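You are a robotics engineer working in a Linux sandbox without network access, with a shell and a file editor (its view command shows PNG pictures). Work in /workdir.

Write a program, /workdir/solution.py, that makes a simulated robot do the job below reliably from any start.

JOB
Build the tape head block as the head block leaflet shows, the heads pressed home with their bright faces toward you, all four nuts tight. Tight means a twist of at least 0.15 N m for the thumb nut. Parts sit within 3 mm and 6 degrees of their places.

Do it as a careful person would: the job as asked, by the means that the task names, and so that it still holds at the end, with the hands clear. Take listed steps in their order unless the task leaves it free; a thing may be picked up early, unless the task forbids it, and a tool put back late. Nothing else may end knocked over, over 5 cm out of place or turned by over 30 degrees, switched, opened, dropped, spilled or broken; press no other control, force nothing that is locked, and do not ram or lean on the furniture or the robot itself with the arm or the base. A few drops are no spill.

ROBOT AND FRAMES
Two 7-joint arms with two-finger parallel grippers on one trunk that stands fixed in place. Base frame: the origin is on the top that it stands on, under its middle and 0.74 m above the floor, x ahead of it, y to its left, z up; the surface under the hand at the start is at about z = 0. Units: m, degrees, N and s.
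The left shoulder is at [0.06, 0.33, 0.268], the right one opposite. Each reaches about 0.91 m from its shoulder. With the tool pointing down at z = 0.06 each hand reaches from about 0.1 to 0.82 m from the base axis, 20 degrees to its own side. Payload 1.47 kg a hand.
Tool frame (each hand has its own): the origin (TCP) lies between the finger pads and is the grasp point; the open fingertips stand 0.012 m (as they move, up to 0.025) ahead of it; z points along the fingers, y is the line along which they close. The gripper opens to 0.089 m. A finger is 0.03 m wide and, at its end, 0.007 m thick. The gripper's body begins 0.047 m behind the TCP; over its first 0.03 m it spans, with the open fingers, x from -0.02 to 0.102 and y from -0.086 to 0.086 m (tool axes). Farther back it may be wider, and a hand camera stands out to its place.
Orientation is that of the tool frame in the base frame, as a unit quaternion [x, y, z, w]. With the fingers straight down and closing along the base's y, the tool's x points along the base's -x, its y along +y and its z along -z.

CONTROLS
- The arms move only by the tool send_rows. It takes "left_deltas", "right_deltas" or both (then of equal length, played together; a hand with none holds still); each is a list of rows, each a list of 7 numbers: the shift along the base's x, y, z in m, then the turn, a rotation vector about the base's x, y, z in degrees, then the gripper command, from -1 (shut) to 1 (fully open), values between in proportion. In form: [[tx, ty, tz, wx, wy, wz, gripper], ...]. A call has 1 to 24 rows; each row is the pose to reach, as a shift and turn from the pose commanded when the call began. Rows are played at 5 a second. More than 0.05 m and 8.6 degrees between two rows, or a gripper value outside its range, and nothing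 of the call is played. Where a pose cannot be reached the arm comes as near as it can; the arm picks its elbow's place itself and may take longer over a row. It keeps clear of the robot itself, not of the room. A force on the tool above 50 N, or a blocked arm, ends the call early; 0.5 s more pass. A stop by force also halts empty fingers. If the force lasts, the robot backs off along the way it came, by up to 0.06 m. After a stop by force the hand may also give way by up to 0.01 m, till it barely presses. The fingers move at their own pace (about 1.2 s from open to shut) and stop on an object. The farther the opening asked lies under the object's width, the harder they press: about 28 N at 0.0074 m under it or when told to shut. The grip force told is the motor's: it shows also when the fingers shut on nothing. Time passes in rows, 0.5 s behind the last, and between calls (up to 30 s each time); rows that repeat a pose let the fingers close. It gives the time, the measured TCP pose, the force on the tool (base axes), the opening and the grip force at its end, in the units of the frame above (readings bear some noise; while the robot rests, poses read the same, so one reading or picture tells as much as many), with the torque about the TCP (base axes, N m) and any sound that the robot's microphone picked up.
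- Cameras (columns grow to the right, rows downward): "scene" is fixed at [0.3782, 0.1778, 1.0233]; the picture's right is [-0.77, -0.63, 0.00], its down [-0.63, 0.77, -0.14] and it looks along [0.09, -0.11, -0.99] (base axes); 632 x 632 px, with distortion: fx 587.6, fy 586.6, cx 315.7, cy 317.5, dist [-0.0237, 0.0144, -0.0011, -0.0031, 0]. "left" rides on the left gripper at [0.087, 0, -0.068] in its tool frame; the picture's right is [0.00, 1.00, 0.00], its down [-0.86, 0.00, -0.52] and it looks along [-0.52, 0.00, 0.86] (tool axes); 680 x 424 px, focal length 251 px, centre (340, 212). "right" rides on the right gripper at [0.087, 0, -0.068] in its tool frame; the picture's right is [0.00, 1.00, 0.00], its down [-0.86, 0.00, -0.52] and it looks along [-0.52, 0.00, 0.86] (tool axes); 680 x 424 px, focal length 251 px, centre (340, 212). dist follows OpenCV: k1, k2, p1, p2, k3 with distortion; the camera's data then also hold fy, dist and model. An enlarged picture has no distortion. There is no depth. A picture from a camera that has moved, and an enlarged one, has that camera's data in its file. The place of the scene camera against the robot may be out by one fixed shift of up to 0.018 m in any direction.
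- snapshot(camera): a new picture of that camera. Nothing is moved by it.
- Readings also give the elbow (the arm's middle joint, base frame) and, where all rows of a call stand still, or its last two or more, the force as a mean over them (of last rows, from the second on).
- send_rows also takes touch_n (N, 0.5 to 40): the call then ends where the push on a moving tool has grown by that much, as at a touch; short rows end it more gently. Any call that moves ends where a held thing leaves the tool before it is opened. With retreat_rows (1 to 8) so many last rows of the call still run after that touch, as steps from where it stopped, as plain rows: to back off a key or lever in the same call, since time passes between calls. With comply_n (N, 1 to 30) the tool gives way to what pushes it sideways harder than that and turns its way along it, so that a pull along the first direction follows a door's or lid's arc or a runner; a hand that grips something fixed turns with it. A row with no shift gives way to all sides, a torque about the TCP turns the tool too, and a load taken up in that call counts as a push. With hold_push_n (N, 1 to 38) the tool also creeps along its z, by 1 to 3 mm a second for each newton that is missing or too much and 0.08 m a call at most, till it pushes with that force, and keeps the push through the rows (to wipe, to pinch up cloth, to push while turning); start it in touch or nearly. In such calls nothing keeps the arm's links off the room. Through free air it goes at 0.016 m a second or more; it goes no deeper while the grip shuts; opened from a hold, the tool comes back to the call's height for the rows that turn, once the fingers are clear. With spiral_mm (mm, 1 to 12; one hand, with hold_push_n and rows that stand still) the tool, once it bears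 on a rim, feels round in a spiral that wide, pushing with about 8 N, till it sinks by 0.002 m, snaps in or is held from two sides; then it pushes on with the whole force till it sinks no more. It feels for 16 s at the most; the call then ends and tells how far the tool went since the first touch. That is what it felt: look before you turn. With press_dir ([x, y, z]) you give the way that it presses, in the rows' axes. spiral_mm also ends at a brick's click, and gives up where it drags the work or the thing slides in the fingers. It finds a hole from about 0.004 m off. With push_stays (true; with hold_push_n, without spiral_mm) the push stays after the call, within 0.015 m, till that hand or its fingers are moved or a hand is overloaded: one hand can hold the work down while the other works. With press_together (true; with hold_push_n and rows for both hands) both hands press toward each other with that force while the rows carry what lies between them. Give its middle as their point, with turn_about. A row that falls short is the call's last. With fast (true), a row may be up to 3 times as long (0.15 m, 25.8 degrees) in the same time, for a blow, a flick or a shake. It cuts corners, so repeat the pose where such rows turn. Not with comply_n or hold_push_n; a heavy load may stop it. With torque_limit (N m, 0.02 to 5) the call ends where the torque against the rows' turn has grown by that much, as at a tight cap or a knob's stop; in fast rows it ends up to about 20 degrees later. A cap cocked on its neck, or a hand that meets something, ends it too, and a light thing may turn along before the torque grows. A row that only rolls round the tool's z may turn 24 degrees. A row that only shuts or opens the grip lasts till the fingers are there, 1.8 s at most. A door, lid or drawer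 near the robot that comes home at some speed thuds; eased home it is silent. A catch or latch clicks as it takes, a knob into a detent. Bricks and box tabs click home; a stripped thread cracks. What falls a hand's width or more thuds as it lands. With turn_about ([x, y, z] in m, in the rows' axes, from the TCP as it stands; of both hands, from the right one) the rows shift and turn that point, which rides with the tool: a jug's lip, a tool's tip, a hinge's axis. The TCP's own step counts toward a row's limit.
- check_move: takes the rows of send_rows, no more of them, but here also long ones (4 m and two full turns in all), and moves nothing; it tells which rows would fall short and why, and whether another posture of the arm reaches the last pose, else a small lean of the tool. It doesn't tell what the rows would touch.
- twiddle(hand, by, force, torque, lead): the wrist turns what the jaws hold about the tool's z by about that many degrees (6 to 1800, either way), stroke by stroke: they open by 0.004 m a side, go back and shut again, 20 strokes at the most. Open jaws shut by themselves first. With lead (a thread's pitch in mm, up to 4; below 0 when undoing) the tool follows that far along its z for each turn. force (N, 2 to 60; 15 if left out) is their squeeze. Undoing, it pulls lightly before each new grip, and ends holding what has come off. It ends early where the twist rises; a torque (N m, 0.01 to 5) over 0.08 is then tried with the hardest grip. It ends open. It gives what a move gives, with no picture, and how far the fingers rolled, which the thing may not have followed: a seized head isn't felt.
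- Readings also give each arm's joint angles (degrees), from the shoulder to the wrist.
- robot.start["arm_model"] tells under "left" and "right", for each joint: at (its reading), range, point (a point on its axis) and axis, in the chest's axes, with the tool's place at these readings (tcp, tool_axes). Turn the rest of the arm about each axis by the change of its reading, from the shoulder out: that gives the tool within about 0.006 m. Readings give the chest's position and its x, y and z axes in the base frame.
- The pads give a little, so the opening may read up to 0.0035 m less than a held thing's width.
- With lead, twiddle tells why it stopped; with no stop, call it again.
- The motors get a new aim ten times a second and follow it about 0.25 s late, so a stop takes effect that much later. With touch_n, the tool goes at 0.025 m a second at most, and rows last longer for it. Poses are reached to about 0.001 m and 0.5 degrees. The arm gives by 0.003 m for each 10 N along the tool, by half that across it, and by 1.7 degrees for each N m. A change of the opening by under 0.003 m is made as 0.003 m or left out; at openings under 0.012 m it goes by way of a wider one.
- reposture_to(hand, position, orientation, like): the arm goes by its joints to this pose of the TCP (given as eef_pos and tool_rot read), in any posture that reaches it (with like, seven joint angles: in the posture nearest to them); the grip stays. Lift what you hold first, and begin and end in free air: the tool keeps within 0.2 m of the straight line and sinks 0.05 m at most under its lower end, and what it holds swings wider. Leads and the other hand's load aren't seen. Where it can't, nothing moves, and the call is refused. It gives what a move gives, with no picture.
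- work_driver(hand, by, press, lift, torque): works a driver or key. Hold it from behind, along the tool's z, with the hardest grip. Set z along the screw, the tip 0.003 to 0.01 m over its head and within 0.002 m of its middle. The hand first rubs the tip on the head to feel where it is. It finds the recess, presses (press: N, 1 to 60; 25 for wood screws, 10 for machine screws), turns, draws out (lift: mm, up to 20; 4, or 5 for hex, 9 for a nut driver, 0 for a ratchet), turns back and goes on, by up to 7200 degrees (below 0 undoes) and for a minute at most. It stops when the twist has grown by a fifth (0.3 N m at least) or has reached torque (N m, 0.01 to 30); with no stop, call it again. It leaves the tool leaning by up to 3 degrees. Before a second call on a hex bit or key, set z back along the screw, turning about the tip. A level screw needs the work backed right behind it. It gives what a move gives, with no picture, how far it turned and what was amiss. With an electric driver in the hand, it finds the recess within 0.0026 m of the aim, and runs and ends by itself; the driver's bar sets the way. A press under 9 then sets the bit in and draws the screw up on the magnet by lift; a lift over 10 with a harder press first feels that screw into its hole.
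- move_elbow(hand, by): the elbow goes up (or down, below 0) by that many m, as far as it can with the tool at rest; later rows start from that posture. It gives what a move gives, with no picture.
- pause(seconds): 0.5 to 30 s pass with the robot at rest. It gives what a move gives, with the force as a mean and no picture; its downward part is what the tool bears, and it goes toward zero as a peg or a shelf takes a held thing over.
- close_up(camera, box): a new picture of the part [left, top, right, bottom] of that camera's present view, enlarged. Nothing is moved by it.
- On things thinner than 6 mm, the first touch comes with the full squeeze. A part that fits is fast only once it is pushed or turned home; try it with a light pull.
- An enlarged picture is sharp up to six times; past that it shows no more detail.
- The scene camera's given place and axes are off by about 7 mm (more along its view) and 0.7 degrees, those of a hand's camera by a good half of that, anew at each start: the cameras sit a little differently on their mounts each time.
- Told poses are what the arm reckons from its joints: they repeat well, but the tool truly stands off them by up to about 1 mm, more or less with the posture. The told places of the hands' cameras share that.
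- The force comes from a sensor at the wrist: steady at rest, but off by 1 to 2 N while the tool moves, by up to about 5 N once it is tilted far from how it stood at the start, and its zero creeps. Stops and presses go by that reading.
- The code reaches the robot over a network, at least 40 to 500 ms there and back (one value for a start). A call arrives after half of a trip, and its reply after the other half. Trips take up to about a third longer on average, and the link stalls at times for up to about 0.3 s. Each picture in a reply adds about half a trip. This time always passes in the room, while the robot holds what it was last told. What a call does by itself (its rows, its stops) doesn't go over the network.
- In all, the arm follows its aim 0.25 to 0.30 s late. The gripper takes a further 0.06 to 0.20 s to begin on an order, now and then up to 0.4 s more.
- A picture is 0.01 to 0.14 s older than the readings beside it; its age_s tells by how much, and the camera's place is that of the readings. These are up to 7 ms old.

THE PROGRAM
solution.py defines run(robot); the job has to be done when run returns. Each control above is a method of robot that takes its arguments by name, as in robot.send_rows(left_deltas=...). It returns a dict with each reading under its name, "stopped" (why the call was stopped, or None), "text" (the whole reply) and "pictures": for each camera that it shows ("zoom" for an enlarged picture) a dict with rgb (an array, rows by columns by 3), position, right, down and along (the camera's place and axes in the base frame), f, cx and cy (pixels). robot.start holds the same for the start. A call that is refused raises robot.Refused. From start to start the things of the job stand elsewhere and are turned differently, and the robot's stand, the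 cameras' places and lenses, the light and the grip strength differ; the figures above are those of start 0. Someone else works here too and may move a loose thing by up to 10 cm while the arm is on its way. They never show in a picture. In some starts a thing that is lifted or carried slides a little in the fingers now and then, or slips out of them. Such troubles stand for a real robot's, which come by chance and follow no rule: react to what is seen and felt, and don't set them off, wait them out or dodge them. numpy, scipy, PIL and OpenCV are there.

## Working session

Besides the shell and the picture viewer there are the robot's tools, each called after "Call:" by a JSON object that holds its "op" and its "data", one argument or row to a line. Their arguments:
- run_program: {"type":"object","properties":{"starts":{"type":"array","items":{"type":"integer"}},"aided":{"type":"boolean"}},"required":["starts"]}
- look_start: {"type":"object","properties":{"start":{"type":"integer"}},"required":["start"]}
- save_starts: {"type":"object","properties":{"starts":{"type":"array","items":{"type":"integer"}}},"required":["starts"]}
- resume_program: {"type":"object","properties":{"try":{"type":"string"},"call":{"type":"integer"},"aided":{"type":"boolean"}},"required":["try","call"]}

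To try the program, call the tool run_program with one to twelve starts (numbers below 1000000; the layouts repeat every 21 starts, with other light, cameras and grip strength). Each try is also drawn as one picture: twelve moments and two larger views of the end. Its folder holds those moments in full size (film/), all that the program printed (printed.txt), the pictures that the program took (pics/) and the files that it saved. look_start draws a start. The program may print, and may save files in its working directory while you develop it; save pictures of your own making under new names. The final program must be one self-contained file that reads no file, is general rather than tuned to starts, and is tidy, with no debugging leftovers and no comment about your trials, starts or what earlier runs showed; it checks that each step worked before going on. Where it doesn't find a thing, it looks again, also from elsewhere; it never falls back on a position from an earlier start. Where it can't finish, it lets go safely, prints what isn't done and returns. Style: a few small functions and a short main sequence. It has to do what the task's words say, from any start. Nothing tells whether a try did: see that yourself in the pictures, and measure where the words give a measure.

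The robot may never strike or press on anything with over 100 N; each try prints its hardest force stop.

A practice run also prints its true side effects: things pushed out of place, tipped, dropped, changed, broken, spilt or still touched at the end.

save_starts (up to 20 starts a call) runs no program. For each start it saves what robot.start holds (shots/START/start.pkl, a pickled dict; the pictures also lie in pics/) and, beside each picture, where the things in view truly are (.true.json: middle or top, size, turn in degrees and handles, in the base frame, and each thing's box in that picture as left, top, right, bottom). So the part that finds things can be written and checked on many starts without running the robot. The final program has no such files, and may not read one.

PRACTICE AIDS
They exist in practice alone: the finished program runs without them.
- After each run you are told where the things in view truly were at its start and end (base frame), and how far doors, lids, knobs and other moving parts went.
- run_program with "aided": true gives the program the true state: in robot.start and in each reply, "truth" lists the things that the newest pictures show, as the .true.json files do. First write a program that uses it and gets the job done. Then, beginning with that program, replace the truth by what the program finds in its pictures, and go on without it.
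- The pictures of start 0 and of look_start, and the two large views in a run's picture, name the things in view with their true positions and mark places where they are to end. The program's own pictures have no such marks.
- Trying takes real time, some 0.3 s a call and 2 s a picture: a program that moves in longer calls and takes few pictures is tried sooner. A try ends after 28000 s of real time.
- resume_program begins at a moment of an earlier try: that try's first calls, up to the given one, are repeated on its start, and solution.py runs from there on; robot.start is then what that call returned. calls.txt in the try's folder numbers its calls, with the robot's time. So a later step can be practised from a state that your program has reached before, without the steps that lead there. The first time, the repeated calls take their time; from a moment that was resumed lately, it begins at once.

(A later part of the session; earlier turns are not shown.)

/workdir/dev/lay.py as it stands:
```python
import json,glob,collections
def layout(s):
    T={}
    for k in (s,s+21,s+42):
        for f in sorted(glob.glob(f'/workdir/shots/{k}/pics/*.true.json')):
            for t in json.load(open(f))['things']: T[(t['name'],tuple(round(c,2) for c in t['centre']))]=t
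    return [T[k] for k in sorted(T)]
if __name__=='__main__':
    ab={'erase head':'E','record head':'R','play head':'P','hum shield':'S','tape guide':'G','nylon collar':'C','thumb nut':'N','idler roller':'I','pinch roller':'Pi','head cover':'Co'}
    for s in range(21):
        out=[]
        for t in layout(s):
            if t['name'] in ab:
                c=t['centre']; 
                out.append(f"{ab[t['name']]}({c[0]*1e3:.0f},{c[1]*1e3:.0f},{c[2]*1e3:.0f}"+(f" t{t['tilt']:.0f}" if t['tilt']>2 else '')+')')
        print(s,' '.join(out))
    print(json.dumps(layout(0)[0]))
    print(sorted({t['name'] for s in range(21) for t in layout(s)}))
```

```bash
cd /workdir/dev; cat src/h_job.py spy.py
```

```text
# ---------------------------------------------------------------- the job

@dataclass
class Step:
    """A part, its seat on the plate (mm), and how far over the seat it meets its socket or post."""
    kind: Kind
    seat: tuple
    entry: float
    yaw: float = 0

    def on(self, plate):
        return plate @ shift(np.multiply(self.seat, MM)) @ turn(Z, self.yaw)

    def height_of(self, thing, plate):
        """How far (mm) the thing stands over this seat, if it is in line with it."""
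        seat = self.on(plate)
        twist = min(self.kind.twist(thing.pose, seat @ turn(Z, yaw)) for yaw in self.kind.yaws)
        *aside, over = (thing.at - seat[:3, 3]) / MM
        return over if thing.kind is self.kind and twist < 6 and norm(aside) < 3 else np.inf


STEPS = [Step(ERASE, (-44, 24.6, 11), 8), Step(RECORD, (0, 24.6, 11), 8), Step(PLAY, (44, 24.6, 11), 8),
         Step(SHIELD, (44, 25, 13.5), 22),
         Step(COLLAR, (-105, -31, 6), 39), Step(COLLAR, (105, -31, 6), 39),
         Step(GUIDE, (-84, 27, 15.5), 50), Step(GUIDE, (84, 27, 15.5), 50),
         Step(COVER, (0, 27, 35), 19, yaw=90), Step(IDLER, (-105, -31, 20), 27), Step(PINCH, (105, -31, 20), 27),
         Step(NUT, (-84, 27, 46), 11), Step(NUT, (84, 27, 46), 11),
         Step(NUT, (-105, -31, 35), 11), Step(NUT, (105, -31, 35), 11)]
TILES = [(x, y) for y in (0.05, -0.29) for x in (0.315, 0.105, -0.105, -0.315)]
TIGHT, PITCH = 0.3, 1.0


class Eyes:
    """Finds things and keeps the room's lists true. One arm works at a time; the other rests."""

    def __init__(self, robot):
        self.room, self.left, self.right = Room(), Arm(robot, "left", 1), Arm(robot, "right", -1)
        self.arm, self.surveys = self.right, 0

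    def use(self, arm):
        if arm is not self.arm:
            self.room.travel(self.arm, self.arm.rest)
            self.arm = arm
        return arm

    def look(self, points, margin, goal=None, but=None):
        if goal is not None:
            self.room.travel(self.arm, goal)
        view = self.arm.look(points, margin)
        view.blockers += [(thing.kind.shape, thing.pose) for thing in self.room.loose + self.room.fitted
                          if thing is not but and norm(thing.at - view.focus) < margin + 0.1]
        return view

    def overview(self, aside=0.0):
        """Two pictures of the whole bench."""
        self.use(self.left)
        goals = shift((0.47, 0.12, 0.42)) @ pointing_down(-90, 35), shift((0.42, -0.05, 0.42)) @ pointing_down(0, 25)
        return [self.look((0.5, -0.1, 0), 1, shift((aside, 0, 0)) @ goal) for goal in goals]

    def calibrate(self, arm):
        """Finds how the arm's camera sits on its mount; returns the plate's pose as that arm sees it."""
        self.use(arm)
        plate = self.room.plate
        views = [self.look(apply(plate, PLATE.edges[:, :3]), 0.015, looking(plate[:3, 3], arm.side * yaw, tilt))
                 for yaw, tilt in ((-110, 0), (-20, 35), (90, 0), (90, 35))]
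        arm.mount_error, plate = fit_mount(views, plate)
        for view in views:
            view.camera = view.told @ arm.mount_error
        return pose(frame(Z, plate[:3, 0]), plate[:3, 3]) if agreement(PLATE, plate, views)[1] > 0.6 else None

    def find_kit(self):
        """Finds the plate and the leaflet, and brings both cameras into one frame."""
        room = self.room
        for aside in (0, 0.08, -0.08):
            views = self.overview(aside)
            room.plate = find(PLATE, shift((0.5, 0, 0.03)), views[:1], 200, 180)
            room.leaflet = find(LEAFLET, room.plate @ shift((0, 0.24, -0.03)), views, 160, 20)
            room.plate = self.calibrate(self.left)
            other = None if room.plate is None else self.calibrate(self.right)
            if other is not None:
                self.right.offset = (room.plate - other)[:3, 3]
                room.leaflet = find(LEAFLET, room.plate @ shift((0, 0.24, -0.03)), self.overview(), 160, 20)
                return
        raise Trouble("the plate cannot be found")

    def inspect(self, kinds, spot, heights=range(-10, 13, 2)):
        """Looks closely at what rests on a spot, from three sides, and notes it if it is one of these kinds."""
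        room, middle = self.room, spot + (max(heights) + min(heights) + 20) / 2 * MM * Z
        margin = (max(max(kind.size) for kind in kinds) / 2 + 16 + max(heights) / 4) * MM
        views = [self.look(middle, margin, goal) for goal in list(room.viewpoints(self.arm, middle, 3))]
        thing = recognise(kinds, spot, views, lattice(14, 1.5, heights), 16)
        if thing.sure and all(norm(thing.at - known.at) > 0.01 for known in room.loose + room.fitted):
            room.loose.append(thing)
            return thing
        return None

    def missing(self):
        return Counter(step.kind for step in STEPS) - Counter(t.kind for t in self.room.loose + self.room.fitted)

    def scan(self, x, y):
        """Pictures a patch of the bench: forgets what has gone from it, and returns hints of what is new."""
        room, half = self.room, np.array([0.105, 0.18])
        corners = apply(room.plate, [(x + a, y + b, -0.02) for a in (-0.125, 0.125) for b in (-0.19, 0.19)])
        slant = (0, 25, 15)[self.surveys % 3]
        view = self.look(corners, 0, next(room.viewpoints(self.arm, corners.mean(0), 1, slant, 0.38)))
        view.blockers = view.blockers[:1]
        for thing in list(room.loose):
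            if (np.abs(apply(inv(room.plate), thing.at)[:2] - (x, y)) <= half).all():
                if agreement(thing.kind.shape, thing.pose, [view])[1] < 0.55:
                    room.loose.remove(thing)
        return [recognise(SMALL, spot, [view], lattice(18, 1.2), 4)
                for spot in blobs(view, room.plate, x, y, half) if not room.taken(spot)]

    def find_cover(self):
        plate = self.room.plate
        T = find(COVER.shape, plate @ shift((0, 0.1, -0.014)), self.overview(), 200, 90, (-12, 0, 12))
        self.inspect([COVER], T[:3, 3] - 0.004 * Z)

    def take_stock(self):
        """Looks over the tray, and further out if need be, until every part is accounted for."""
        room = self.room
        self.use(self.left)
        for tiles in (TILES[:4], TILES[4:]):
            hints = [hint for tile in tiles for hint in self.scan(*tile)]
            if COVER in self.missing():
                self.find_cover()
            hints.sort(key=lambda hint: 30 * (ground(room.plate, hint.at)[2] > room.plate[2, 3] - MM) - hint.score)
            misses = 0
            for hint in hints:
                if self.missing() and misses < 8 and hint.score > 8 and not room.taken(hint.at):
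                    misses += self.inspect(SMALL, ground(room.plate, hint.at)) is None
            if not self.missing():
                break
        self.surveys += 1


class Hands(Eyes):
    """Takes parts up, turns them upright and fits them."""

    def follow(self, thing):
        """Measures the thing again from just over it; it may have been moved."""
        view = self.look(thing.at, (max(thing.kind.size) / 2 + 14) * MM, but=thing)
        poses, _ = search(thing.kind.shape, thing.pose[None], [view], lattice(3, 0.5))
        T = fit(thing.kind.shape, poses[0], [view], (2, 2, 0.01, 0.01, 0.01, 3), (1, 0.6, 0.4))
        if agreement(thing.kind.shape, T, [view])[1] < 0.5:
            self.room.loose.remove(thing)
            raise Trouble(f"the {thing.kind.name} is no longer where it was")
        thing.pose = T

    def feel(self, goal, force):
        """Goes to the goal, slowly at the last, or until it touches; returns how far short it stopped."""
        arm = self.arm
        near = shift(0.008 * unit((arm.aim - goal)[:3, 3])) @ goal
        touched = arm.play(line(arm.aim, near, 0.005) + line(near, goal, 0.002), touch_n=force)
        return distance(arm.tool, goal) if touched else 0

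    def pick(self, grasp):
        arm, thing = self.use(grasp.arm), grasp.thing
        arm.opening, way = grasp.opening, way_out(thing.pose @ grasp.approach)
        self.room.travel(arm, shift(HOVER * way) @ thing.pose @ grasp.approach)
        self.follow(thing)
        goal = thing.pose @ grasp.approach
        arm.move(shift((HOVER - 0.005) * way) @ goal)
        short = self.feel(goal, 5)
        self.room.loose.remove(thing)
        if short > 0.004:
            raise Trouble(f"the fingers met something on their way to the {thing.kind.name}")
        if short:
            arm.move(shift(MM * way) @ arm.aim)
        arm.grip(0)
        if not grasp.width - 0.004 < arm.width < grasp.opening - PLAY_ROOM + 0.003:
            arm.grip(grasp.opening)
            raise Trouble(f"the jaws did not close on the {thing.kind.name}")
        offset = apply(inv(arm.tool), (goal @ grasp.hold)[:3, 3])
        arm.load = Thing(thing.kind, pose(grasp.hold, (offset[0], grasp.hold[1, 3], offset[2])))

    def lift(self):
        if self.arm.move(shift(HOVER * way_out(self.arm.aim)) @ self.arm.aim, 0.01):
            raise Trouble(f"the {self.arm.load.kind.name} did not come up")

    def in_hand(self, start):
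        """The load's pose in the tool as the camera sees it, looked for about that pose."""
        arm, shape = self.arm, self.arm.load.kind.shape
        view = self.look((arm.tool @ start)[:3, 3], 0.03)
        poses = np.array([arm.tool @ shift(start[:3, 3]) @ turn(Y, a) @ pose(start) for a in range(-20, 21, 4)])
        offsets = np.array(list(product(np.arange(-6, 6.1, 0.5), [0], [0]))) * MM @ arm.tool[:3, :3].T
        poses, scores = search(shape, poses, [view], offsets)
        T = fit(shape, poses[scores.argmax()], [view], (2, 0.5, 2, 0.5, 3, 0.5), (1, 0.6, 0.4), arm.tool)
        return inv(arm.tool) @ T

    def let_go(self):
        arm = self.arm
        arm.grip(arm.width + PLAY_ROOM)
        arm.load = None
        arm.move(shift(HOVER * way_out(arm.aim)) @ arm.aim, 0.015)

    def set_down(self, tilt):
        """Puts the load on the bench and looks how it has come to rest."""
        arm, kind = self.arm, self.arm.load.kind
        goal = bench_goal(self.room, arm, tilt, self.left.pivots[0])
        self.room.travel(arm, raised(goal, 0.025))
        self.feel(raised(goal, -0.004), 2.5)
        spot = ground(self.room.plate, (arm.tool @ arm.load.pose)[:3, 3])
        self.let_go()
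        if not self.inspect([kind], spot, range(-4, 5, 2)):
            raise Trouble(f"the {kind.name} is not where it was set down")

    def line_up(self, step):
        """Carries the load over its seat; returns the tool's pose that has it home."""
        arm, room = self.arm, self.room
        before = self.in_hand(arm.load.pose)
        self.lift()
        spin = turn(Z, seat_yaw(room, arm, step.on(room.plate)))
        room.travel(arm, raised(step.on(room.plate) @ spin @ inv(arm.load.pose), step.entry * MM + 0.02))
        after = self.in_hand(before)
        view = self.look(step.on(room.plate)[:3, 3] * (1, 1, 0) + room.plate[2, 3] * Z, 0.07)
        view.blockers.append((step.kind.shape, arm.tool @ arm.load.pose))
        plate = fit(PLATE, room.plate, [view], (1, 1, 0.1, 0.01, 0.01, 0.2), (2, 1, 0.5, 0.5))
        return step.on(plate) @ spin @ inv(arm.load.pose)

    def push_home(self, step, goal):
        """Feels for the socket or post and pushes the load down on it."""
        arm = self.arm
        for spiral in (3, 5):
            arm.move(raised(goal, (step.entry + 8) * MM), 0.01)
            arm.play([arm.aim] * 5, hold_push_n=step.kind.push, spiral_mm=spiral)
            if (arm.tool - goal)[2, 3] < (step.entry - 3) * MM:
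                return
            arm.rise(0.008)
        raise Trouble(f"the {step.kind.name} did not find its place")

    def tighten(self):
        """Runs the nut in the jaws down until it takes the torque."""
        arm, stopped = self.arm, None
        for _ in range(5):
            stopped = arm.twiddle(by=1080, force=15, torque=TIGHT, lead=PITCH)
            if stopped:
                break
        return "torque" in (stopped or "")

    def clear_way(self, things, whim):
        """A grasp that takes a neighbour of these things away to the bench."""
        near = [other for other in self.room.loose
                if other not in things and min(norm(other.at - thing.at) for thing in things) < 0.07]
        return best_grasp(self.room, (self.left, self.right), near, False, whim)

    def advance(self, step, whim):
        """Brings a part one move nearer to its seat; returns it once it is seen to be home."""
        room = self.room
        things = [thing for thing in room.loose if thing.kind is step.kind]
        if not things:
            raise Trouble(f"no {step.kind.name} can be found")
        begun = [thing for thing in things if step.height_of(thing, room.plate) < step.entry - 3]
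        grasp = best_grasp(room, (self.left, self.right), begun or things, True, whim) or self.clear_way(things, whim)
        if grasp is None:
            raise Trouble(f"the {step.kind.name} cannot be gripped")
        self.pick(grasp)
        if grasp.tilt is not None:
            self.lift()
            return self.set_down(grasp.tilt)
        if begun:
            self.arm.play([self.arm.aim] * 10, hold_push_n=step.kind.push)
        else:
            self.push_home(step, self.line_up(step))
        fast = step.kind is not NUT or self.tighten()
        self.let_go()
        seat = step.on(room.plate)
        thing = self.inspect([step.kind], seat[:3, 3] - step.kind.depth(seat) * Z, range(-2, step.entry + 4, 2))
        if not (thing and fast and abs(step.height_of(thing, room.plate)) < 2.5):
            raise Trouble(f"the {step.kind.name} is not home")
        return thing

    def make_safe(self):
        """Ends with the hand empty and lifted."""
        arm = self.arm
        if arm.load and arm.width > 0.008:
            tilts, _ = settings(arm.load.kind, arm.load.pose[None], hand_balls(arm.width, arm.width + PLAY_ROOM))
            self.set_down(tilts[0])
        elif arm.load or arm.aim[2, 3] < 0.1:
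            self.let_go()

    def carry_out(self, step):
        troubles, thing = 0, None
        for _ in range(14):
            try:
                if thing is False:
                    self.make_safe()
                    self.take_stock()
                thing = self.advance(step, troubles)
            except Trouble as trouble:
                print(f"Trying again: {trouble}.")
                troubles, thing = troubles + 1, False
            if thing:
                self.room.loose.remove(thing)
                self.room.fitted.append(Thing(step.kind, step.on(self.room.plate)))
                return
        raise Trouble(f"the {step.kind.name} could not be fitted")


def run(robot):
    hands = Hands(robot)
    try:
        hands.find_kit()
        hands.take_stock()
        for step in STEPS:
            hands.carry_out(step)
        print("The head block is built.")
    except (Trouble, robot.Refused) as trouble:
        left = ", ".join(step.kind.name for step in STEPS[len(hands.room.fitted):])
        print(f"Stopped: {trouble}. Not fitted: {left}.")
    for finish in (hands.make_safe, lambda: hands.room.travel(hands.arm, hands.arm.rest)):
        try:
            finish()
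        except (Trouble, robot.Refused) as trouble:
            print(f"Could not clear away: {trouble}.")


# ======== development only ========
import time, json, traceback
OPT=globals().get('OPT',{})
_View=View
class View(_View):
    def __init__(s,picture,*a,**k): super().__init__(picture,*a,**k); s.picture=picture; s.n=SPY.n
LOG=[]; T0=time.time()
class Spy:
    def __init__(s,r): s.r=r; s.start=r.start; s.Refused=r.Refused; s.truth=[]; s.n=0; s.clock=0; s.last=None
    def __getattr__(s,n):
        def f(**k):
            s.n+=1; x=getattr(s.r,n)(**k); s.clock=x.get('clock',s.clock)
            if n=='close_up': s.truth=x.get('truth',[])
            t=' | '.join(l for l in x['text'].split('\n') if not l.startswith(('right_','left_','chest','right j','left j','clock')))
            if n!='close_up' and (x.get('stopped') or 'heard' in t or n=='twiddle'): say('   >',n,{a:b for a,b in k.items() if 'deltas' not in a and a!='hand'},t.split('; the commanded')[0][:230])
            return x
        return f
def say(*a): print(f'[{SPY.n} {SPY.clock:.0f}s r{time.time()-T0:.0f}]',*a,flush=True)
def mm(p): return (np.asarray(p)*1e3).round(1).tolist()
def true_of(kind,at):
    ts=[t for t in SPY.truth if t['name']==kind.name]
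    if not ts: return None
    return min(ts,key=lambda t:norm(np.subtract(t['centre'],at)))
def middle(kind,T): return apply(T,[0,0,-0.004]) if kind.shape is HEAD else T[:3,3]
def vs(kind,T):
    t=true_of(kind,T[:3,3])
    return f"{kind.name} {mm(T[:3,3])} t{angle(T[:3,2],Z):.0f} y{np.degrees(np.arctan2(T[1,0],T[0,0])):.0f}"+(f" err {mm(middle(kind,T)-t['centre'])} true t{t['tilt']} y{t['yaw']}" if t else '')
def wrap(cls,name,after=None,before=None):
    f=getattr(cls,name)
    def g(s,*a,**k):
        if before: before(s,*a,**k)
        r=f(s,*a,**k)
        if after: after(s,r,*a,**k)
        return r
    setattr(cls,name,g)
def log_view(s,v,*a,**k):
    LOG.append(dict(n=v.n,by=sys._getframe(2).f_code.co_name,arm=s.arm.name,width=s.arm.width,focus=v.focus,told=v.told,camera=v.camera,truth=SPY.truth,joints=s.arm.joints,plate=s.room.plate,
        load=s.arm.load and (s.arm.load.kind.name,s.arm.load.pose),loose=[(t.kind.name,t.pose) for t in s.room.loose],fitted=[(t.kind.name,t.pose) for t in s.room.fitted]))
    if len(LOG)%10==0: pickle.dump(LOG,open('log.pkl','wb'))
import sys
wrap(Eyes,'look',log_view)
wrap(Eyes,'find_kit',lambda s,r:say('kit',es(s.room.plate),es(s.room.leaflet),mm(s.right.offset)))
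_rec=recognise
def recognise(kinds,spot,views,*a):
    t=_rec(kinds,spot,views,*a)
    if len(views)>1: say('  see',vs(t.kind,t.pose),f'{t.score:.0f} {t.share:.2f}')
    return t
wrap(Eyes,'take_stock',lambda s,r:say('stock missing',[k.name for k in s.missing()],len(s.room.loose)))
_agr=agreement
def agreement(shape,T,views):
    r=_agr(shape,T,views); who=sys._getframe(1).f_code.co_name
    if who in('follow','calibrate') or who=='scan' and r[1]<0.65: say('  agree',who,mm(T[:3,3]),round(r[1],2))
    return r
wrap(Hands,'follow',lambda s,r,t:say('  follow',vs(t.kind,t.pose)))
def tell(s,g):
    T=g.thing.pose@g.approach
    say(f"PICK {g.thing.kind.name} {g.arm.name} cost {g.cost:.1f} w{g.width*1e3:.0f}/{g.opening*1e3-9:.0f} tilt {angle(T[:3,2],-Z):.0f} camz {T[2,0]:.2f} s {g.hold[0,3]*1e3:.0f} d {(fingertips(g.width)-g.hold[2,3])*1e3:.1f} put {g.tilt}")
wrap(Hands,'pick',lambda s,r,g:say('  gripped',round(s.arm.width*1e3,1),mm(s.arm.load.pose[:3,3]),s.arm.joints.round().tolist()),tell)
wrap(Hands,'feel',lambda s,r,g,f:r and say('  short',round(r*1e3,1)))
def hand(s,r,start):
    k=s.arm.load.kind; t=true_of(k,s.arm.tool[:3,3]); H=s.arm.load.pose
    say('  in hand',mm((r-H)[:3,3]),rotation_between(H,r).round(1).tolist(),'true',t and (mm(apply(inv(s.arm.tool),t['centre'])-middle(k,H)),t['tilt']))
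wrap(Hands,'in_hand',hand)
wrap(Hands,'line_up',lambda s,r,st:say('  lined',mm((r-s.arm.aim)[:3,3])))
wrap(Hands,'push_home',lambda s,r,st,g:say('  pushed',mm((s.arm.tool-g)[:3,3])))
wrap(Hands,'carry_out',lambda s,r,st:say('DONE',st.kind.name))
if OPT.get('no_twiddle'):
    Hands.tighten=lambda s:True
    STEPS[:]=STEPS
_run=run
def run(robot):
    global SPY; SPY=Spy(robot)
    out=sys.stdout; sys.stdout=open('trace.txt','w')
    try: _run(SPY)
    except Exception: traceback.print_exc(file=sys.stdout)
    finally:
        pickle.dump(LOG,open('log.pkl','wb')); sys.stdout.close(); sys.stdout=out
        L=open('trace.txt').read().split('\n'); print(sum('DONE' in l for l in L),'done;',sum('Trying' in l for l in L),'retries;',L[-2][:150],round(time.time()-T0))
```

Call:
{"op": "run_program", "data": {
  "starts": [147,150],
  "aided": true
}}

```text
start 147: the program ran to its end; ended at 2830 s after 822 calls; force stops 0; side effects: none; picture: runs/016_start147/film.png
truly, at the start (base frame, m): hum shield middle [0.188, -0.063, 0.024], turned 155.0 degrees; tape guide middle [0.594, -0.171, 0.026], turned 30.0 degrees; nylon collar middle [0.676, 0.017, 0.016], turned 9.0 degrees; tape guide middle [0.275, -0.063, 0.026], turned -1.0 degrees; nylon collar middle [0.263, 0.003, 0.016], turned -165.0 degrees; idler roller middle [0.687, -0.048, 0.018], turned -119.0 degrees; pinch roller middle [0.205, 0.045, 0.018], turned 180.0 degrees; head cover middle [0.465, -0.125, 0.027], turned 180.0 degrees; erase head middle [0.729, -0.144, 0.021], turned 81.0 degrees; record head middle [0.739, 0.007, 0.021], turned 24.0 degrees; play head middle [0.828, -0.02, 0.021], turned 78.0 degrees; thumb nut middle [0.792, -0.13, 0.017], turned 172.0 degrees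; thumb nut middle [0.164, -0.13, 0.017], turned 85.0 degrees; thumb nut middle [0.618, -0.096, 0.017], turned 129.0 degrees; thumb nut middle [0.46, -0.197, 0.017], turned -76.0 degrees; head block leaflet middle [0.465, -0.332, 0.133], turned 180.0 degrees
truly, at the end (base frame, m): hum shield middle [0.188, -0.063, 0.024], turned 155.0 degrees; tape guide middle [0.594, -0.171, 0.026], turned 30.0 degrees; nylon collar middle [0.676, 0.017, 0.016], turned 9.0 degrees; tape guide middle [0.275, -0.063, 0.026], turned -1.0 degrees; nylon collar middle [0.263, 0.003, 0.016], turned -165.0 degrees; idler roller middle [0.687, -0.048, 0.018], turned -119.0 degrees; pinch roller middle [0.205, 0.045, 0.018], turned 180.0 degrees; head cover middle [0.465, -0.125, 0.027], turned 180.0 degrees; erase head middle [0.729, -0.145, 0.02], turned 81.0 degrees; record head middle [0.77, -0.073, 0.02], turned 25.0 degrees; play head middle [0.828, -0.021, 0.02], turned 78.0 degrees; thumb nut middle [0.792, -0.13, 0.017], turned 172.0 degrees; thumb nut middle [0.164, -0.13, 0.017], turned 85.0 degrees; thumb nut middle [0.618, -0.096, 0.017], turned 129.0 degrees; thumb nut middle [0.46, -0.197, 0.017], turned -76.0 degrees; head block leaflet middle [0.465, -0.332, 0.133], turned 180.0 degrees
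0 done; 14 retries; Stopped: the erase head could not be fitted. Not fitted: erase head, record head, play head, hum shield, nylon collar, nylon collar, tape guide, tape  4792

start 150: the program ran to its end; ended at 3080 s after 886 calls; force stops 0; side effects: none; picture: runs/016_start150/film.png
truly, at the start (base frame, m): hum shield middle [0.115, -0.066, 0.024], turned -145.0 degrees; tape guide middle [0.57, -0.192, 0.026], turned -175.0 degrees; nylon collar middle [0.802, 0.022, 0.016], turned -97.0 degrees; tape guide middle [0.479, -0.179, 0.026], turned 83.0 degrees; nylon collar middle [0.263, -0.041, 0.016], turned 19.0 degrees; idler roller middle [0.748, -0.151, 0.018], turned -124.0 degrees; head cover middle [0.465, -0.125, 0.027], turned 180.0 degrees; erase head middle [0.645, 0.056, 0.029], turned 180.0 degrees; record head middle [0.817, -0.036, 0.021], turned 87.0 degrees; play head middle [0.771, -0.044, 0.021], turned 5.0 degrees; thumb nut middle [0.69, -0.012, 0.017], turned 59.0 degrees; thumb nut middle [0.197, -0.088, 0.017], turned 70.0 degrees; thumb nut middle [0.665, -0.174, 0.017], turned -9.0 degrees; thumb nut middle [0.337, -0.182, 0.017], turned -134.0 degrees; head block leaflet middle [0.481, -0.338, 0.133], turned 179.0 degrees; head block plate middle [0.465, -0.005, 0.045], turned 180.0 degrees
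truly, at the end (base frame, m): hum shield middle [0.115, -0.066, 0.024], turned -145.0 degrees; tape guide middle [0.57, -0.192, 0.026], turned -175.0 degrees; nylon collar middle [0.802, 0.022, 0.016], turned -97.0 degrees; tape guide middle [0.479, -0.179, 0.026], turned 83.0 degrees; nylon collar middle [0.263, -0.041, 0.016], turned 19.0 degrees; idler roller middle [0.748, -0.151, 0.018], turned -124.0 degrees; pinch roller middle [0.205, 0.045, 0.018], turned 180.0 degrees; head cover middle [0.465, -0.125, 0.027], turned 180.0 degrees; erase head middle [0.509, -0.031, 0.037], turned -180.0 degrees; record head middle [0.54, 0.179, 0.011], turned -90.0 degrees; play head middle [0.77, -0.044, 0.02], turned 5.0 degrees; thumb nut middle [0.69, -0.012, 0.017], turned 59.0 degrees; thumb nut middle [0.197, -0.088, 0.017], turned 70.0 degrees; thumb nut middle [0.665, -0.174, 0.017], turned -9.0 degrees; thumb nut middle [0.337, -0.182, 0.017], turned -134.0 degrees; head block leaflet middle [0.481, -0.338, 0.133], turned 179.0 degrees
1 done; 13 retries; Stopped: the record head could not be fitted. Not fitted: record head, play head, hum shield, nylon collar, nylon collar, tape guide, tape guide, head 5153
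```

```bash
cd /workdir; cut -c1-220 runs/016_start147/trace.txt | head -70; echo; cut -c1-220 runs/016_start150/trace.txt | sed -n '20,110p'
```

```text
[14 38s r61]   agree calibrate [464.0, -6.0, 28.4] 0.98
[25 67s r103]   agree calibrate [465.0, -4.8, 30.3] 0.98
[31 85s r130] kit [464.   -6.   28.4] [  0.    0.  179.7] [ 460.6 -237.1   -1. ] [  0.    0.  179.9] [-1.0, -1.2, -1.8]
[53 182s r277]   see head cover [464.2, -126.1, 25.6] t0 y90 err [-0.8, -1.1, -1.4] true t0 y180.0 329 0.86
[60 203s r312]   see pinch roller [204.1, 43.9, 16.5] t0 y61 err [-0.9, -1.1, -1.5] true t0 y180.0 74 0.68
[70 241s r364]   see record head [739.5, 2.9, 19.3] t90 y24 err [-32.1, 79.5, -0.7] true t90 y25.0 21 0.52
[79 270s r401]   see erase head [731.9, -148.3, 18.2] t0 y-9 err [2.9, -3.3, -5.8] true t90 y81.0 17 0.51
[87 294s r431]   see idler roller [686.2, -49.0, 17.0] t0 y159 err [-0.8, -1.0, -1.0] true t0 y-119.0 127 0.90
[95 323s r465]   see tape guide [593.0, -172.1, 24.5] t0 y154 err [-1.0, -1.1, -1.5] true t0 y30.0 80 0.91
[103 346s r492]   see hum shield [187.5, -63.8, 22.5] t0 y155 err [-0.5, -0.8, -1.5] true t0 y155.0 89 0.80
[110 363s r517]   see play head [830.5, -24.2, 20.1] t90 y76 err [-1.3, -2.2, 0.1] true t90 y78.0 28 0.55
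[118 389s r552]   see tape guide [274.1, -63.7, 24.5] t0 y10 err [-0.9, -0.7, -1.5] true t0 y-1.0 88 0.92
[126 414s r588]   see thumb nut [791.0, -131.8, 15.4] t0 y36 err [-1.0, -1.8, -1.6] true t0 y172.0 44 0.78
[134 440s r626]   see thumb nut [163.1, -130.7, 16.1] t0 y146 err [-0.9, -0.7, -0.9] true t0 y85.0 50 0.82
[141 461s r655]   see thumb nut [616.9, -96.9, 15.9] t0 y61 err [-1.1, -0.9, -1.1] true t0 y129.0 55 0.86
[150 491s r694]   see thumb nut [458.9, -197.9, 15.9] t0 y59 err [-1.1, -0.9, -1.1] true t0 y-76.0 58 0.88
[157 510s r722]   see nylon collar [675.1, 16.0, 14.7] t0 y109 err [-0.9, -1.0, -1.3] true t0 y9.0 42 0.82
[166 540s r762]   see nylon collar [262.2, 2.2, 14.6] t0 y167 err [-0.8, -0.8, -1.4] true t0 y-165.0 44 0.84
[173 563s r794]   see nylon collar [753.7, 54.7, 27.1] t90 y119 err [77.7, 37.7, 11.1] true t0 y9.0 -10 0.27
[180 586s r823]   see nylon collar [699.9, 65.0, 23.7] t90 y-1 err [23.9, 48.0, 7.7] true t0 y9.0 -7 0.31
[188 611s r857]   see nylon collar [754.4, 52.2, 24.0] t90 y-1 err [78.4, 35.2, 8.0] true t0 y9.0 -7 0.31
[196 637s r892]   see nylon collar [636.0, 67.2, 20.1] t90 y-1 err [-40.0, 50.2, 4.1] true t0 y9.0 -9 0.30
[202 655s r918]   see nylon collar [63.4, 8.8, -3.1] t90 y81 err [-199.6, 5.8, -19.1] true t0 y-165.0 -12 0.27
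[209 679s r954]   see nylon collar [513.2, -104.2, 14.7] t90 y90 err [-162.8, -121.2, -1.3] true t0 y9.0 -0 0.39
[223 725s r1034]   see nylon collar [114.7, 334.4, 5.5] t90 y0 err [-148.3, 331.4, -10.5] true t0 y-165.0 -8 0.31
[230 742s r1065]   see nylon collar [112.2, 331.2, 1.8] t90 y2 err [-150.8, 328.2, -14.2] true t0 y-165.0 -9 0.29
[230 742s r1065] stock missing ['erase head', 'record head'] 13
Trying again: no erase head can be found.
[247 811s r1197]   see nylon collar [246.4, 156.4, 19.0] t90 y62 err [-16.6, 153.4, 3.0] true t0 y-165.0 -24 0.07
Trying again: there is no free way for the left hand.
[266 888s r1345]   see nylon collar [231.7, 152.6, 13.7] t90 y58 err [-31.3, 149.6, -2.3] true t0 y-165.0 -26 0.06
Trying again: there is no free way for the left hand.
[272 907s r1375]   agree scan [458.9, -197.9, 15.9] 0.65
[285 966s r1481]   see nylon collar [228.6, 146.0, 19.2] t90 y60 err [-34.4, 143.0, 3.2] true t0 y-165.0 -25 0.07
Trying again: there is no free way for the left hand.
[304 1038s r1603]   see nylon collar [245.7, 139.0, 17.5] t90 y61 err [-17.3, 136.0, 1.5] true t0 y-165.0 -23 0.08
Trying again: there is no free way for the left hand.
[323 1110s r1731]   see nylon collar [230.7, 143.2, 19.3] t90 y58 err [-32.3, 140.2, 3.3] true t0 y-165.0 -25 0.06
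Trying again: there is no free way for the left hand.
[342 1188s r1872]   see nylon collar [232.0, 143.6, 19.5] t90 y59 err [-31.0, 140.6, 3.5] true t0 y-165.0 -25 0.07
Trying again: there is no free way for the left hand.
[361 1263s r2009]   see nylon collar [232.3, 133.3, 0.9] t90 y35 err [-30.7, 130.3, -15.1] true t0 y-165.0 -26 0.08
Trying again: there is no free way for the left hand.
[373 1313s r2097]   agree scan [830.5, -24.2, 20.1] 0.64
[380 1340s r2150]   see nylon collar [239.1, 143.4, 13.1] t90 y61 err [-23.9, 140.4, -2.9] true t0 y-165.0 -24 0.07
[388 1367s r2199]   see erase head [731.3, -146.9, 19.9] t90 y85 err [-1.6, -1.3, -0.1] true t90 y81.0 18 0.50
[394 1381s r2231]   see nylon collar [758.1, -188.2, 15.7] t90 y-1 err [82.1, -205.2, -0.3] true t0 y9.0 5 0.46
[404 1413s r2290]   see record head [770.0, -77.7, 19.3] t90 y25 err [-1.6, -1.1, -0.7] true t90 y25.0 25 0.54
[411 1433s r2330]   see erase head [797.8, -192.4, 21.2] t0 y-0 err [68.8, -47.4, -2.8] true t90 y81.0 10 0.46
[418 1456s r2375]   see nylon collar [609.8, 39.3, 26.8] t90 y-0 err [-66.2, 22.3, 10.8] true t0 y9.0 -8 0.30
[426 1482s r2425]   see erase head [635.3, 48.2, 10.3] t90 y-0 err [-93.6, 197.2, -9.7] true t90 y81.0 3 0.41
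[432 1501s r2463]   see nylon collar [77.5, -13.5, 11.7] t52 y-92 err [-185.5, -16.5, -4.3] true t0 y-165.0 -7 0.41
[449 1559s r2576]   see nylon collar [50.4, 476.8, 12.6] t90 y90 err [-212.6, 473.8, -3.4] true t0 y-165.0 -10 0.29
[458 1588s r2630]   see nylon collar [887.4, 417.0, 3.9] t90 y143 err [211.4, 400.0, -12.1] true t0 y9.0 -10 0.28
[467 1617s r2684]   see nylon collar [840.2, 421.6, 7.4] t90 y158 err [164.2, 404.6, -8.6] true t0 y9.0 -11 0.26
[475 1644s r2733]   see nylon collar [632.8, 407.6, 11.5] t90 y63 err [-43.2, 390.6, -4.5] true t0 y9.0 -7 0.30
[484 1672s r2786]   see nylon collar [578.7, 411.6, 11.8] t90 y96 err [-97.3, 394.6, -4.2] true t0 y9.0 -3 0.36
[492 1699s r2837]   see nylon collar [789.1, 424.0, 9.0] t90 y88 err [113.1, 407.0, -7.0] true t0 y9.0 -10 0.29
[499 1719s r2878]   see nylon collar [589.1, 417.9, 17.6] t90 y95 err [-86.9, 400.9, 1.6] true t0 y9.0 -12 0.24
[506 1741s r2923]   see nylon collar [576.4, 454.9, 13.1] t90 y90 err [-99.6, 437.9, -2.9] true t0 y9.0 -8 0.29
[506 1741s r2923] stock missing ['erase head', 'record head'] 13
Trying again: no erase head can be found.
[515 1774s r2990]   agree scan [464.2, -126.1, 25.6] 0.46
[517 1788s r3026]   agree scan [830.5, -24.2, 20.1] 0.65
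[530 1835s r3127]   see head cover [464.0, -126.0, 25.6] t0 y90 err [-1.0, -1.0, -1.4] true t0 y180.0 335 0.87
[538 1858s r3176]   see erase head [731.4, -147.1, 19.6] t90 y90 err [-1.6, -1.5, -0.4] true t90 y81.0 19 0.51
[544 1873s r3209]   see erase head [761.7, -192.4, 22.3] t0 y-0 err [32.7, -47.4, -1.7] true t90 y81.0 6 0.44
[550 1891s r3247]   see erase head [796.4, -192.3, 22.1] t0 y-0 err [67.4, -47.3, -1.9] true t90 y81.0 7 0.45
[560 1923s r3305]   see record head [770.4, -78.3, 18.7] t90 y25 err [-1.3, -1.7, -1.3] true t90 y25.0 36 0.61
[568 1949s r3356]   see nylon collar [638.4, 48.9, 19.9] t90 y129 err [-37.6, 31.9, 3.9] true t0 y9.0 -11 0.27

[162 523s r741] PICK erase head left cost -3.3 w22/22 tilt 0 camz -0.00 s -0 d 5.0 put None
[164 533s r753]   agree follow [643.8, 54.8, 32.5] 0.87
[164 533s r753]   follow erase head [643.8, 54.8, 32.5] t0 y-180 err [-1.2, -1.2, -0.5] true t0 y180.0
[167 539s r761]   gripped 21.8 [-0.1, -0.0, 18.8] [-0.0, 52.0, 37.0, 78.0, -33.0, 60.0, 133.0]
[168 539s r763]   in hand [-1.3, -0.2, 2.0] [0.2, -0.2, -0.1] true ([1.6, 0.2, 0.2], 0)
[171 544s r775]   in hand [-0.7, -0.1, 1.2] [0.1, -0.7, -0.2] true ([2.1, 1.3, -0.2], 1)
[172 544s r778]   lined [0.1, -0.1, -27.7]
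[174 554s r811]    > send_rows {'hold_push_n': 25, 'spiral_mm': 3} the left tool went since the first touch: [0.0001, -0.0007, -0.0096] | heard: snap | stopped in row 5 (left hand): it sank and bears again, or is held fr
[174 554s r811]   pushed [0.6, -1.6, -3.8]
[183 571s r838]   see erase head [507.8, -31.7, 41.7] t0 y-180 err [-1.2, -0.7, 0.7] true t0 y-180.0 68 0.80
[183 571s r838] DONE erase head
[183 571s r839] PICK record head left cost 13.2 w22/22 tilt 45 camz 0.71 s -8 d 2.5 put 45
[186 582s r852]   agree follow [819.4, -40.0, 19.4] 0.78
[186 582s r852]   follow record head [819.4, -40.0, 19.4] t90 y88 err [-0.6, -2.8, -0.6] true t90 y87.0
[189 588s r861]   gripped 21.8 [-8.5, 0.0, 22.3] [8.0, 83.0, 55.0, 48.0, -105.0, 45.0, 72.0]
[193 602s r885]    > send_rows {'touch_n': 2.5} stopped in row 9 (left hand): the force on the tool changed by as much as was asked
[193 602s r885]   short 2.3
[202 623s r915]   see record head [560.0, 164.9, 10.8] t90 y-73 err [-1.2, 0.1, 0.8] true t90 y-74.0 41 0.63
[202 623s r916] PICK record head left cost 3.6 w22/22 tilt 30 camz -0.50 s 4 d 2.5 put 60
[205 634s r929]   agree follow [559.9, 164.5, 10.8] 0.62
[205 634s r929]   follow record head [559.9, 164.5, 10.8] t90 y-71 err [-1.4, -0.2, 0.8] true t90 y-74.0
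[208 640s r936]   gripped 21.8 [4.5, 0.0, 22.0] [-43.0, 55.0, 73.0, 128.0, -103.0, 63.0, -71.0]
[212 652s r958]    > send_rows {'touch_n': 2.5} stopped in row 9 (left hand): the force on the tool changed by as much as was asked
[212 652s r958]   short 3.3
[221 672s r991]   see record head [549.3, 169.7, 20.8] t0 y21 err [9.3, -9.3, 5.8] true t90 y-90.0 -22 0.25
Trying again: the record head is not where it was set down.
[225 682s r1004]   agree scan [195.6, -89.0, 17.0] 0.62
[230 705s r1049]   agree scan [663.0, -175.5, 16.5] 0.5
[233 719s r1074]   agree scan [770.1, -48.7, 20.9] 0.36
[241 749s r1131]   see nylon collar [287.6, -179.9, 31.4] t90 y-1 err [24.6, -138.9, 15.4] true t0 y19.0 -21 0.13
[248 769s r1166]   see nylon collar [305.4, 24.7, 30.9] t90 y64 err [42.4, 65.7, 14.9] true t0 y19.0 -18 0.15
[257 799s r1220]   see nylon collar [654.2, -88.0, 8.9] t90 y36 err [-147.8, -110.0, -7.1] true t0 y-97.0 -26 0.08
[265 827s r1270]   see nylon collar [655.4, -87.8, 8.3] t90 y36 err [-146.6, -109.8, -7.7] true t0 y-97.0 -26 0.09
[272 849s r1309]   see nylon collar [85.7, 29.0, 26.7] t90 y98 err [-177.3, 70.0, 10.7] true t0 y19.0 -11 0.28
[280 877s r1353]   see nylon collar [671.7, -173.8, 12.0] t90 y1 err [-130.3, -195.8, -4.0] true t0 y-97.0 -7 0.32
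[288 904s r1394]   see play head [766.7, -48.9, 19.9] t90 y4 err [-3.6, -1.0, -0.1] true t90 y5.0 37 0.61
[297 936s r1440]   see nylon collar [567.5, 32.8, 46.6] t90 y121 err [-234.5, 10.8, 30.6] true t0 y-97.0 -13 0.25
[303 954s r1470]   see nylon collar [809.9, -191.0, 12.6] t90 y90 err [7.9, -213.0, -3.4] true t0 y-97.0 3 0.43
[322 1031s r1593]   see nylon collar [778.8, 404.5, -0.7] t90 y131 err [-23.2, 382.5, -16.7] true t0 y-97.0 -2 0.37
[328 1049s r1624]   see nylon collar [267.1, 322.3, -1.2] t90 y36 err [4.1, 363.3, -17.2] true t0 y19.0 -28 0.07
[334 1064s r1651]   see nylon collar [38.8, 321.6, 5.7] t90 y33 err [-224.2, 362.6, -10.3] true t0 y19.0 -17 0.20
[342 1090s r1690]   see nylon collar [679.3, 338.9, 7.0] t90 y34 err [-122.7, 316.9, -9.0] true t0 y-97.0 -24 0.07
[350 1115s r1730]   see nylon collar [360.7, 160.2, 4.8] t90 y61 err [97.7, 201.2, -11.2] true t0 y19.0 -25 0.07
[357 1136s r1769]   see nylon collar [570.6, 185.2, -0.9] t90 y64 err [-231.4, 163.2, -16.9] true t0 y-97.0 -22 0.10
Trying again: there is no free way for the left hand.
[366 1161s r1807]   agree scan [195.6, -89.0, 17.0] 0.64
[374 1199s r1875]   agree scan [747.7, -152.0, 17.8] 0.35
[374 1199s r1875]   agree scan [800.8, 21.0, 16.4] 0.31
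[374 1199s r1875]   agree scan [766.7, -48.9, 19.9] 0.58
[382 1233s r1936]   see nylon collar [288.3, -193.1, 31.0] t90 y5 err [25.3, -152.1, 15.0] true t0 y19.0 -10 0.27
[389 1254s r1971]   see nylon collar [309.5, 42.1, 27.2] t90 y62 err [46.5, 83.1, 11.2] true t0 y19.0 -19 0.14
[398 1285s r2019]   see hum shield [561.9, 66.0, 15.8] t90 y180 err [446.9, 132.0, -8.2] true t0 y-145.0 -6 0.37
[405 1304s r2052]   see nylon collar [665.7, -96.8, 9.0] t90 y36 err [-136.3, -118.8, -7.0] true t0 y-97.0 -26 0.08
Trying again: there is no free way for the left hand.
[412 1324s r2080]   agree scan [195.6, -89.0, 17.0] 0.64
[420 1366s r2163]   agree scan [766.7, -48.9, 19.9] 0.6
[428 1402s r2237]   see nylon collar [299.7, -192.1, 31.3] t90 y4 err [36.7, -151.1, 15.3] true t0 y19.0 -12 0.24
[436 1428s r2287]   see nylon collar [307.0, 44.5, 15.7] t90 y-0 err [44.0, 85.5, -0.3] true t0 y19.0 -20 0.13
[444 1455s r2338]   see nylon collar [551.4, 71.1, 17.9] t90 y0 err [-250.6, 49.1, 1.9] true t0 y-97.0 -6 0.31
[451 1475s r2376]   see nylon collar [662.1, -90.5, 9.1] t90 y12 err [-139.9, -112.5, -6.9] true t0 y-97.0 -27 0.07
[459 1504s r2430]   see nylon collar [685.7, -102.3, 15.1] t90 y-1 err [-116.3, -124.3, -0.9] true t0 y-97.0 -24 0.10
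Trying again: there is no free way for the left hand.
[473 1565s r2550]   agree scan [766.7, -48.9, 19.9] 0.59
[481 1598s r2618]   see nylon collar [299.5, -191.2, 31.2] t90 y4 err [36.5, -150.2, 15.2] true t0 y19.0 -10 0.26
[489 1626s r2669]   see nylon collar [294.7, 23.4, 27.1] t90 y1 err [31.7, 64.4, 11.1] true t0 y19.0 -22 0.11
[497 1653s r2721]   see nylon collar [550.5, 71.1, 18.9] t90 y0 err [-251.5, 49.1, 2.9] true t0 y-97.0 -6 0.31
Trying again: there is no free way for the left hand.
[511 1708s r2834]   agree scan [766.7, -48.9, 19.9] 0.61
[519 1742s r2905]   see nylon collar [287.4, -191.6, 30.7] t90 y4 err [24.4, -150.6, 14.7] true t0 y19.0 -12 0.24
[527 1769s r2959]   see nylon collar [305.2, 41.4, 13.3] t90 y0 err [42.2, 82.4, -2.7] true t0 y19.0 -20 0.13
[534 1790s r3003]   see nylon collar [557.0, 66.2, 8.9] t90 y92 err [-245.0, 44.2, -7.1] true t0 y-97.0 -14 0.24
[542 1814s r3052]   see nylon collar [664.9, -100.9, 18.9] t90 y39 err [-137.1, -122.9, 2.9] true t0 y-97.0 -26 0.08
Trying again: there is no free way for the left hand.
[557 1876s r3179]   agree scan [766.7, -48.9, 19.9] 0.6
[565 1910s r3253]   see nylon collar [300.8, -192.0, 31.0] t90 y3 err [37.8, -151.0, 15.0] true t0 y19.0 -13 0.23
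[573 1936s r3303]   see nylon collar [307.0, 40.8, 15.5] t90 y0 err [44.0, 81.8, -0.5] true t0 y19.0 -20 0.13
[581 1963s r3352]   see nylon collar [554.7, 70.4, 12.9] t90 y2 err [-247.3, 48.4, -3.1] true t0 y-97.0 -6 0.31
[588 1982s r3386]   see nylon collar [652.3, -119.4, 28.6] t90 y0 err [-149.7, -141.4, 12.6] true t0 y-97.0 -27 0.07
Trying again: there is no free way for the left hand.
[603 2047s r3515]   agree scan [766.7, -48.9, 19.9] 0.59
[611 2084s r3586]   see nylon collar [299.9, -190.9, 31.0] t90 y4 err [36.9, -149.9, 15.0] true t0 y19.0 -11 0.26
[619 2112s r3627]   see nylon collar [306.3, 39.5, 14.5] t90 y0 err [43.3, 80.5, -1.5] true t0 y19.0 -20 0.13
[627 2140s r3666]   see nylon collar [547.0, 70.6, 18.8] t90 y3 err [-255.0, 48.6, 2.8] true t0 y-97.0 -9 0.28
[634 2160s r3692]   see nylon collar [652.4, -96.5, 8.6] t90 y49 err [-149.6, -118.5, -7.4] true t0 y-97.0 -27 0.08
Trying again: there is no free way for the left hand.
[641 2180s r3716]   agree scan [195.6, -89.0, 17.0] 0.65
[649 2219s r3780]   agree scan [766.7, -48.9, 19.9] 0.6
[657 2251s r3835]   see nylon collar [301.2, -191.5, 30.9] t90 y1 err [38.2, -150.5, 14.9] true t0 y19.0 -12 0.24
[665 2277s r3874]   see nylon collar [307.7, 36.5, 16.5] t90 y1 err [44.7, 77.5, 0.5] true t0 y19.0 -17 0.16
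[673 2304s r3915]   see nylon collar [549.4, 70.4, 16.9] t90 y4 err [-252.6, 48.4, 0.9] true t0 y-97.0 -10 0.27
[680 2324s r3946]   see nylon collar [654.1, -97.7, 9.1] t90 y38 err [-147.9, -119.7, -6.9] true t0 y-97.0 -26 0.08
```

```bash
cd /workdir/dev; cat dbg.py lab.py off.py; ls ../runs/016_start147/pics | head -20; ls ../runs/016_start147/pics | wc -l; head -30 ../runs/016_start147/calls.txt
```

```text
import pickle
np.set_printoptions(precision=4,suppress=True,linewidth=170)
def es(T): return f"{(T[:3,3]*1e3).round(1)} {Rotation.from_matrix(T[:3,:3]).as_euler('xyz',degrees=True).round(1)}"
def draw(v,items):
    im=np.ascontiguousarray(v.picture['rgb'][...,::-1])
    for shape,T in items:
        for u in v.outline(shape,T)[1]: cv2.circle(im,tuple(np.round(u*16).astype(int).tolist()),10,(0,255,0),-1,cv2.LINE_AA,4)
    return im
def tile(ims,cols,sc=0.7,out='/tmp/a.png'):
    ims=[cv2.resize(i,None,fx=sc,fy=sc,interpolation=cv2.INTER_AREA) for i in ims]
    H=max(i.shape[0] for i in ims);W=max(i.shape[1] for i in ims); M=np.zeros(((len(ims)+cols-1)//cols*H,cols*W,3),np.uint8)
    for k,i in enumerate(ims): M[k//cols*H:k//cols*H+i.shape[0],k%cols*W:k%cols*W+i.shape[1]]=i
    cv2.imwrite(out,M)
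from off import *
import os
FILES=sorted(f[13:] for f in glob.glob('/workdir/dev/src/*.py'))+['dbg.py']
G=load(*FILES); globals().update({k:v for k,v in G.items() if not k.startswith('__')})
from lay import layout
def data(s):
    LOG,truth,err,plate=pickle.load(open(sorted(glob.glob(f'/workdir/runs/*_start{s}/log.pkl'))[-1],'rb'))
    for l in LOG:
        p=l['picture']; told=shift(p['position'])@frame(p['along'],p['right'])
        l['view']=v=View(p,told,told@err,l['focus'],[(finger_shape(l['width']),told@inv(MOUNT))]); v.picture=p
    return LOG,plate
import pickle,sys,glob,time
def load(*fs):
    g={}
    exec(''.join(open('/workdir/dev/'+f).read() for f in fs),g)
    return g
class Fake:
    def __init__(s,n): s.start=pickle.load(open(f'/workdir/shots/{n}/start.pkl','rb'))
000_left.json
000_left.png
000_right.json
000_right.png
000_scene.json
000_scene.png
005_zoom.json
005_zoom.png
008_zoom.json
008_zoom.png
011_zoom.json
011_zoom.png
014_zoom.json
014_zoom.png
017_zoom.json
017_zoom.png
019_zoom.json
019_zoom.png
026_zoom.json
026_zoom.png
664
1 4.8 s send_rows
2 6.8 s send_rows
3 10.9 s send_rows
4 11.2 s close_up
5 15.7 s send_rows
6 16.1 s close_up
7 24.4 s send_rows
8 24.7 s close_up
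9 29.6 s send_rows
10 29.9 s close_up
11 34.8 s send_rows
12 35.1 s close_up
13 37.7 s send_rows
14 38.0 s close_up
15 45.9 s send_rows
16 47.6 s send_rows
17 52.5 s send_rows
18 53.5 s send_rows
19 53.9 s close_up
20 58.7 s send_rows
21 59.0 s close_up
22 63.9 s send_rows
23 64.2 s close_up
24 66.9 s send_rows
25 67.2 s close_up
26 74.6 s send_rows
27 76.3 s send_rows
28 80.6 s send_rows
29 80.9 s close_up
30 85.3 s send_rows
```

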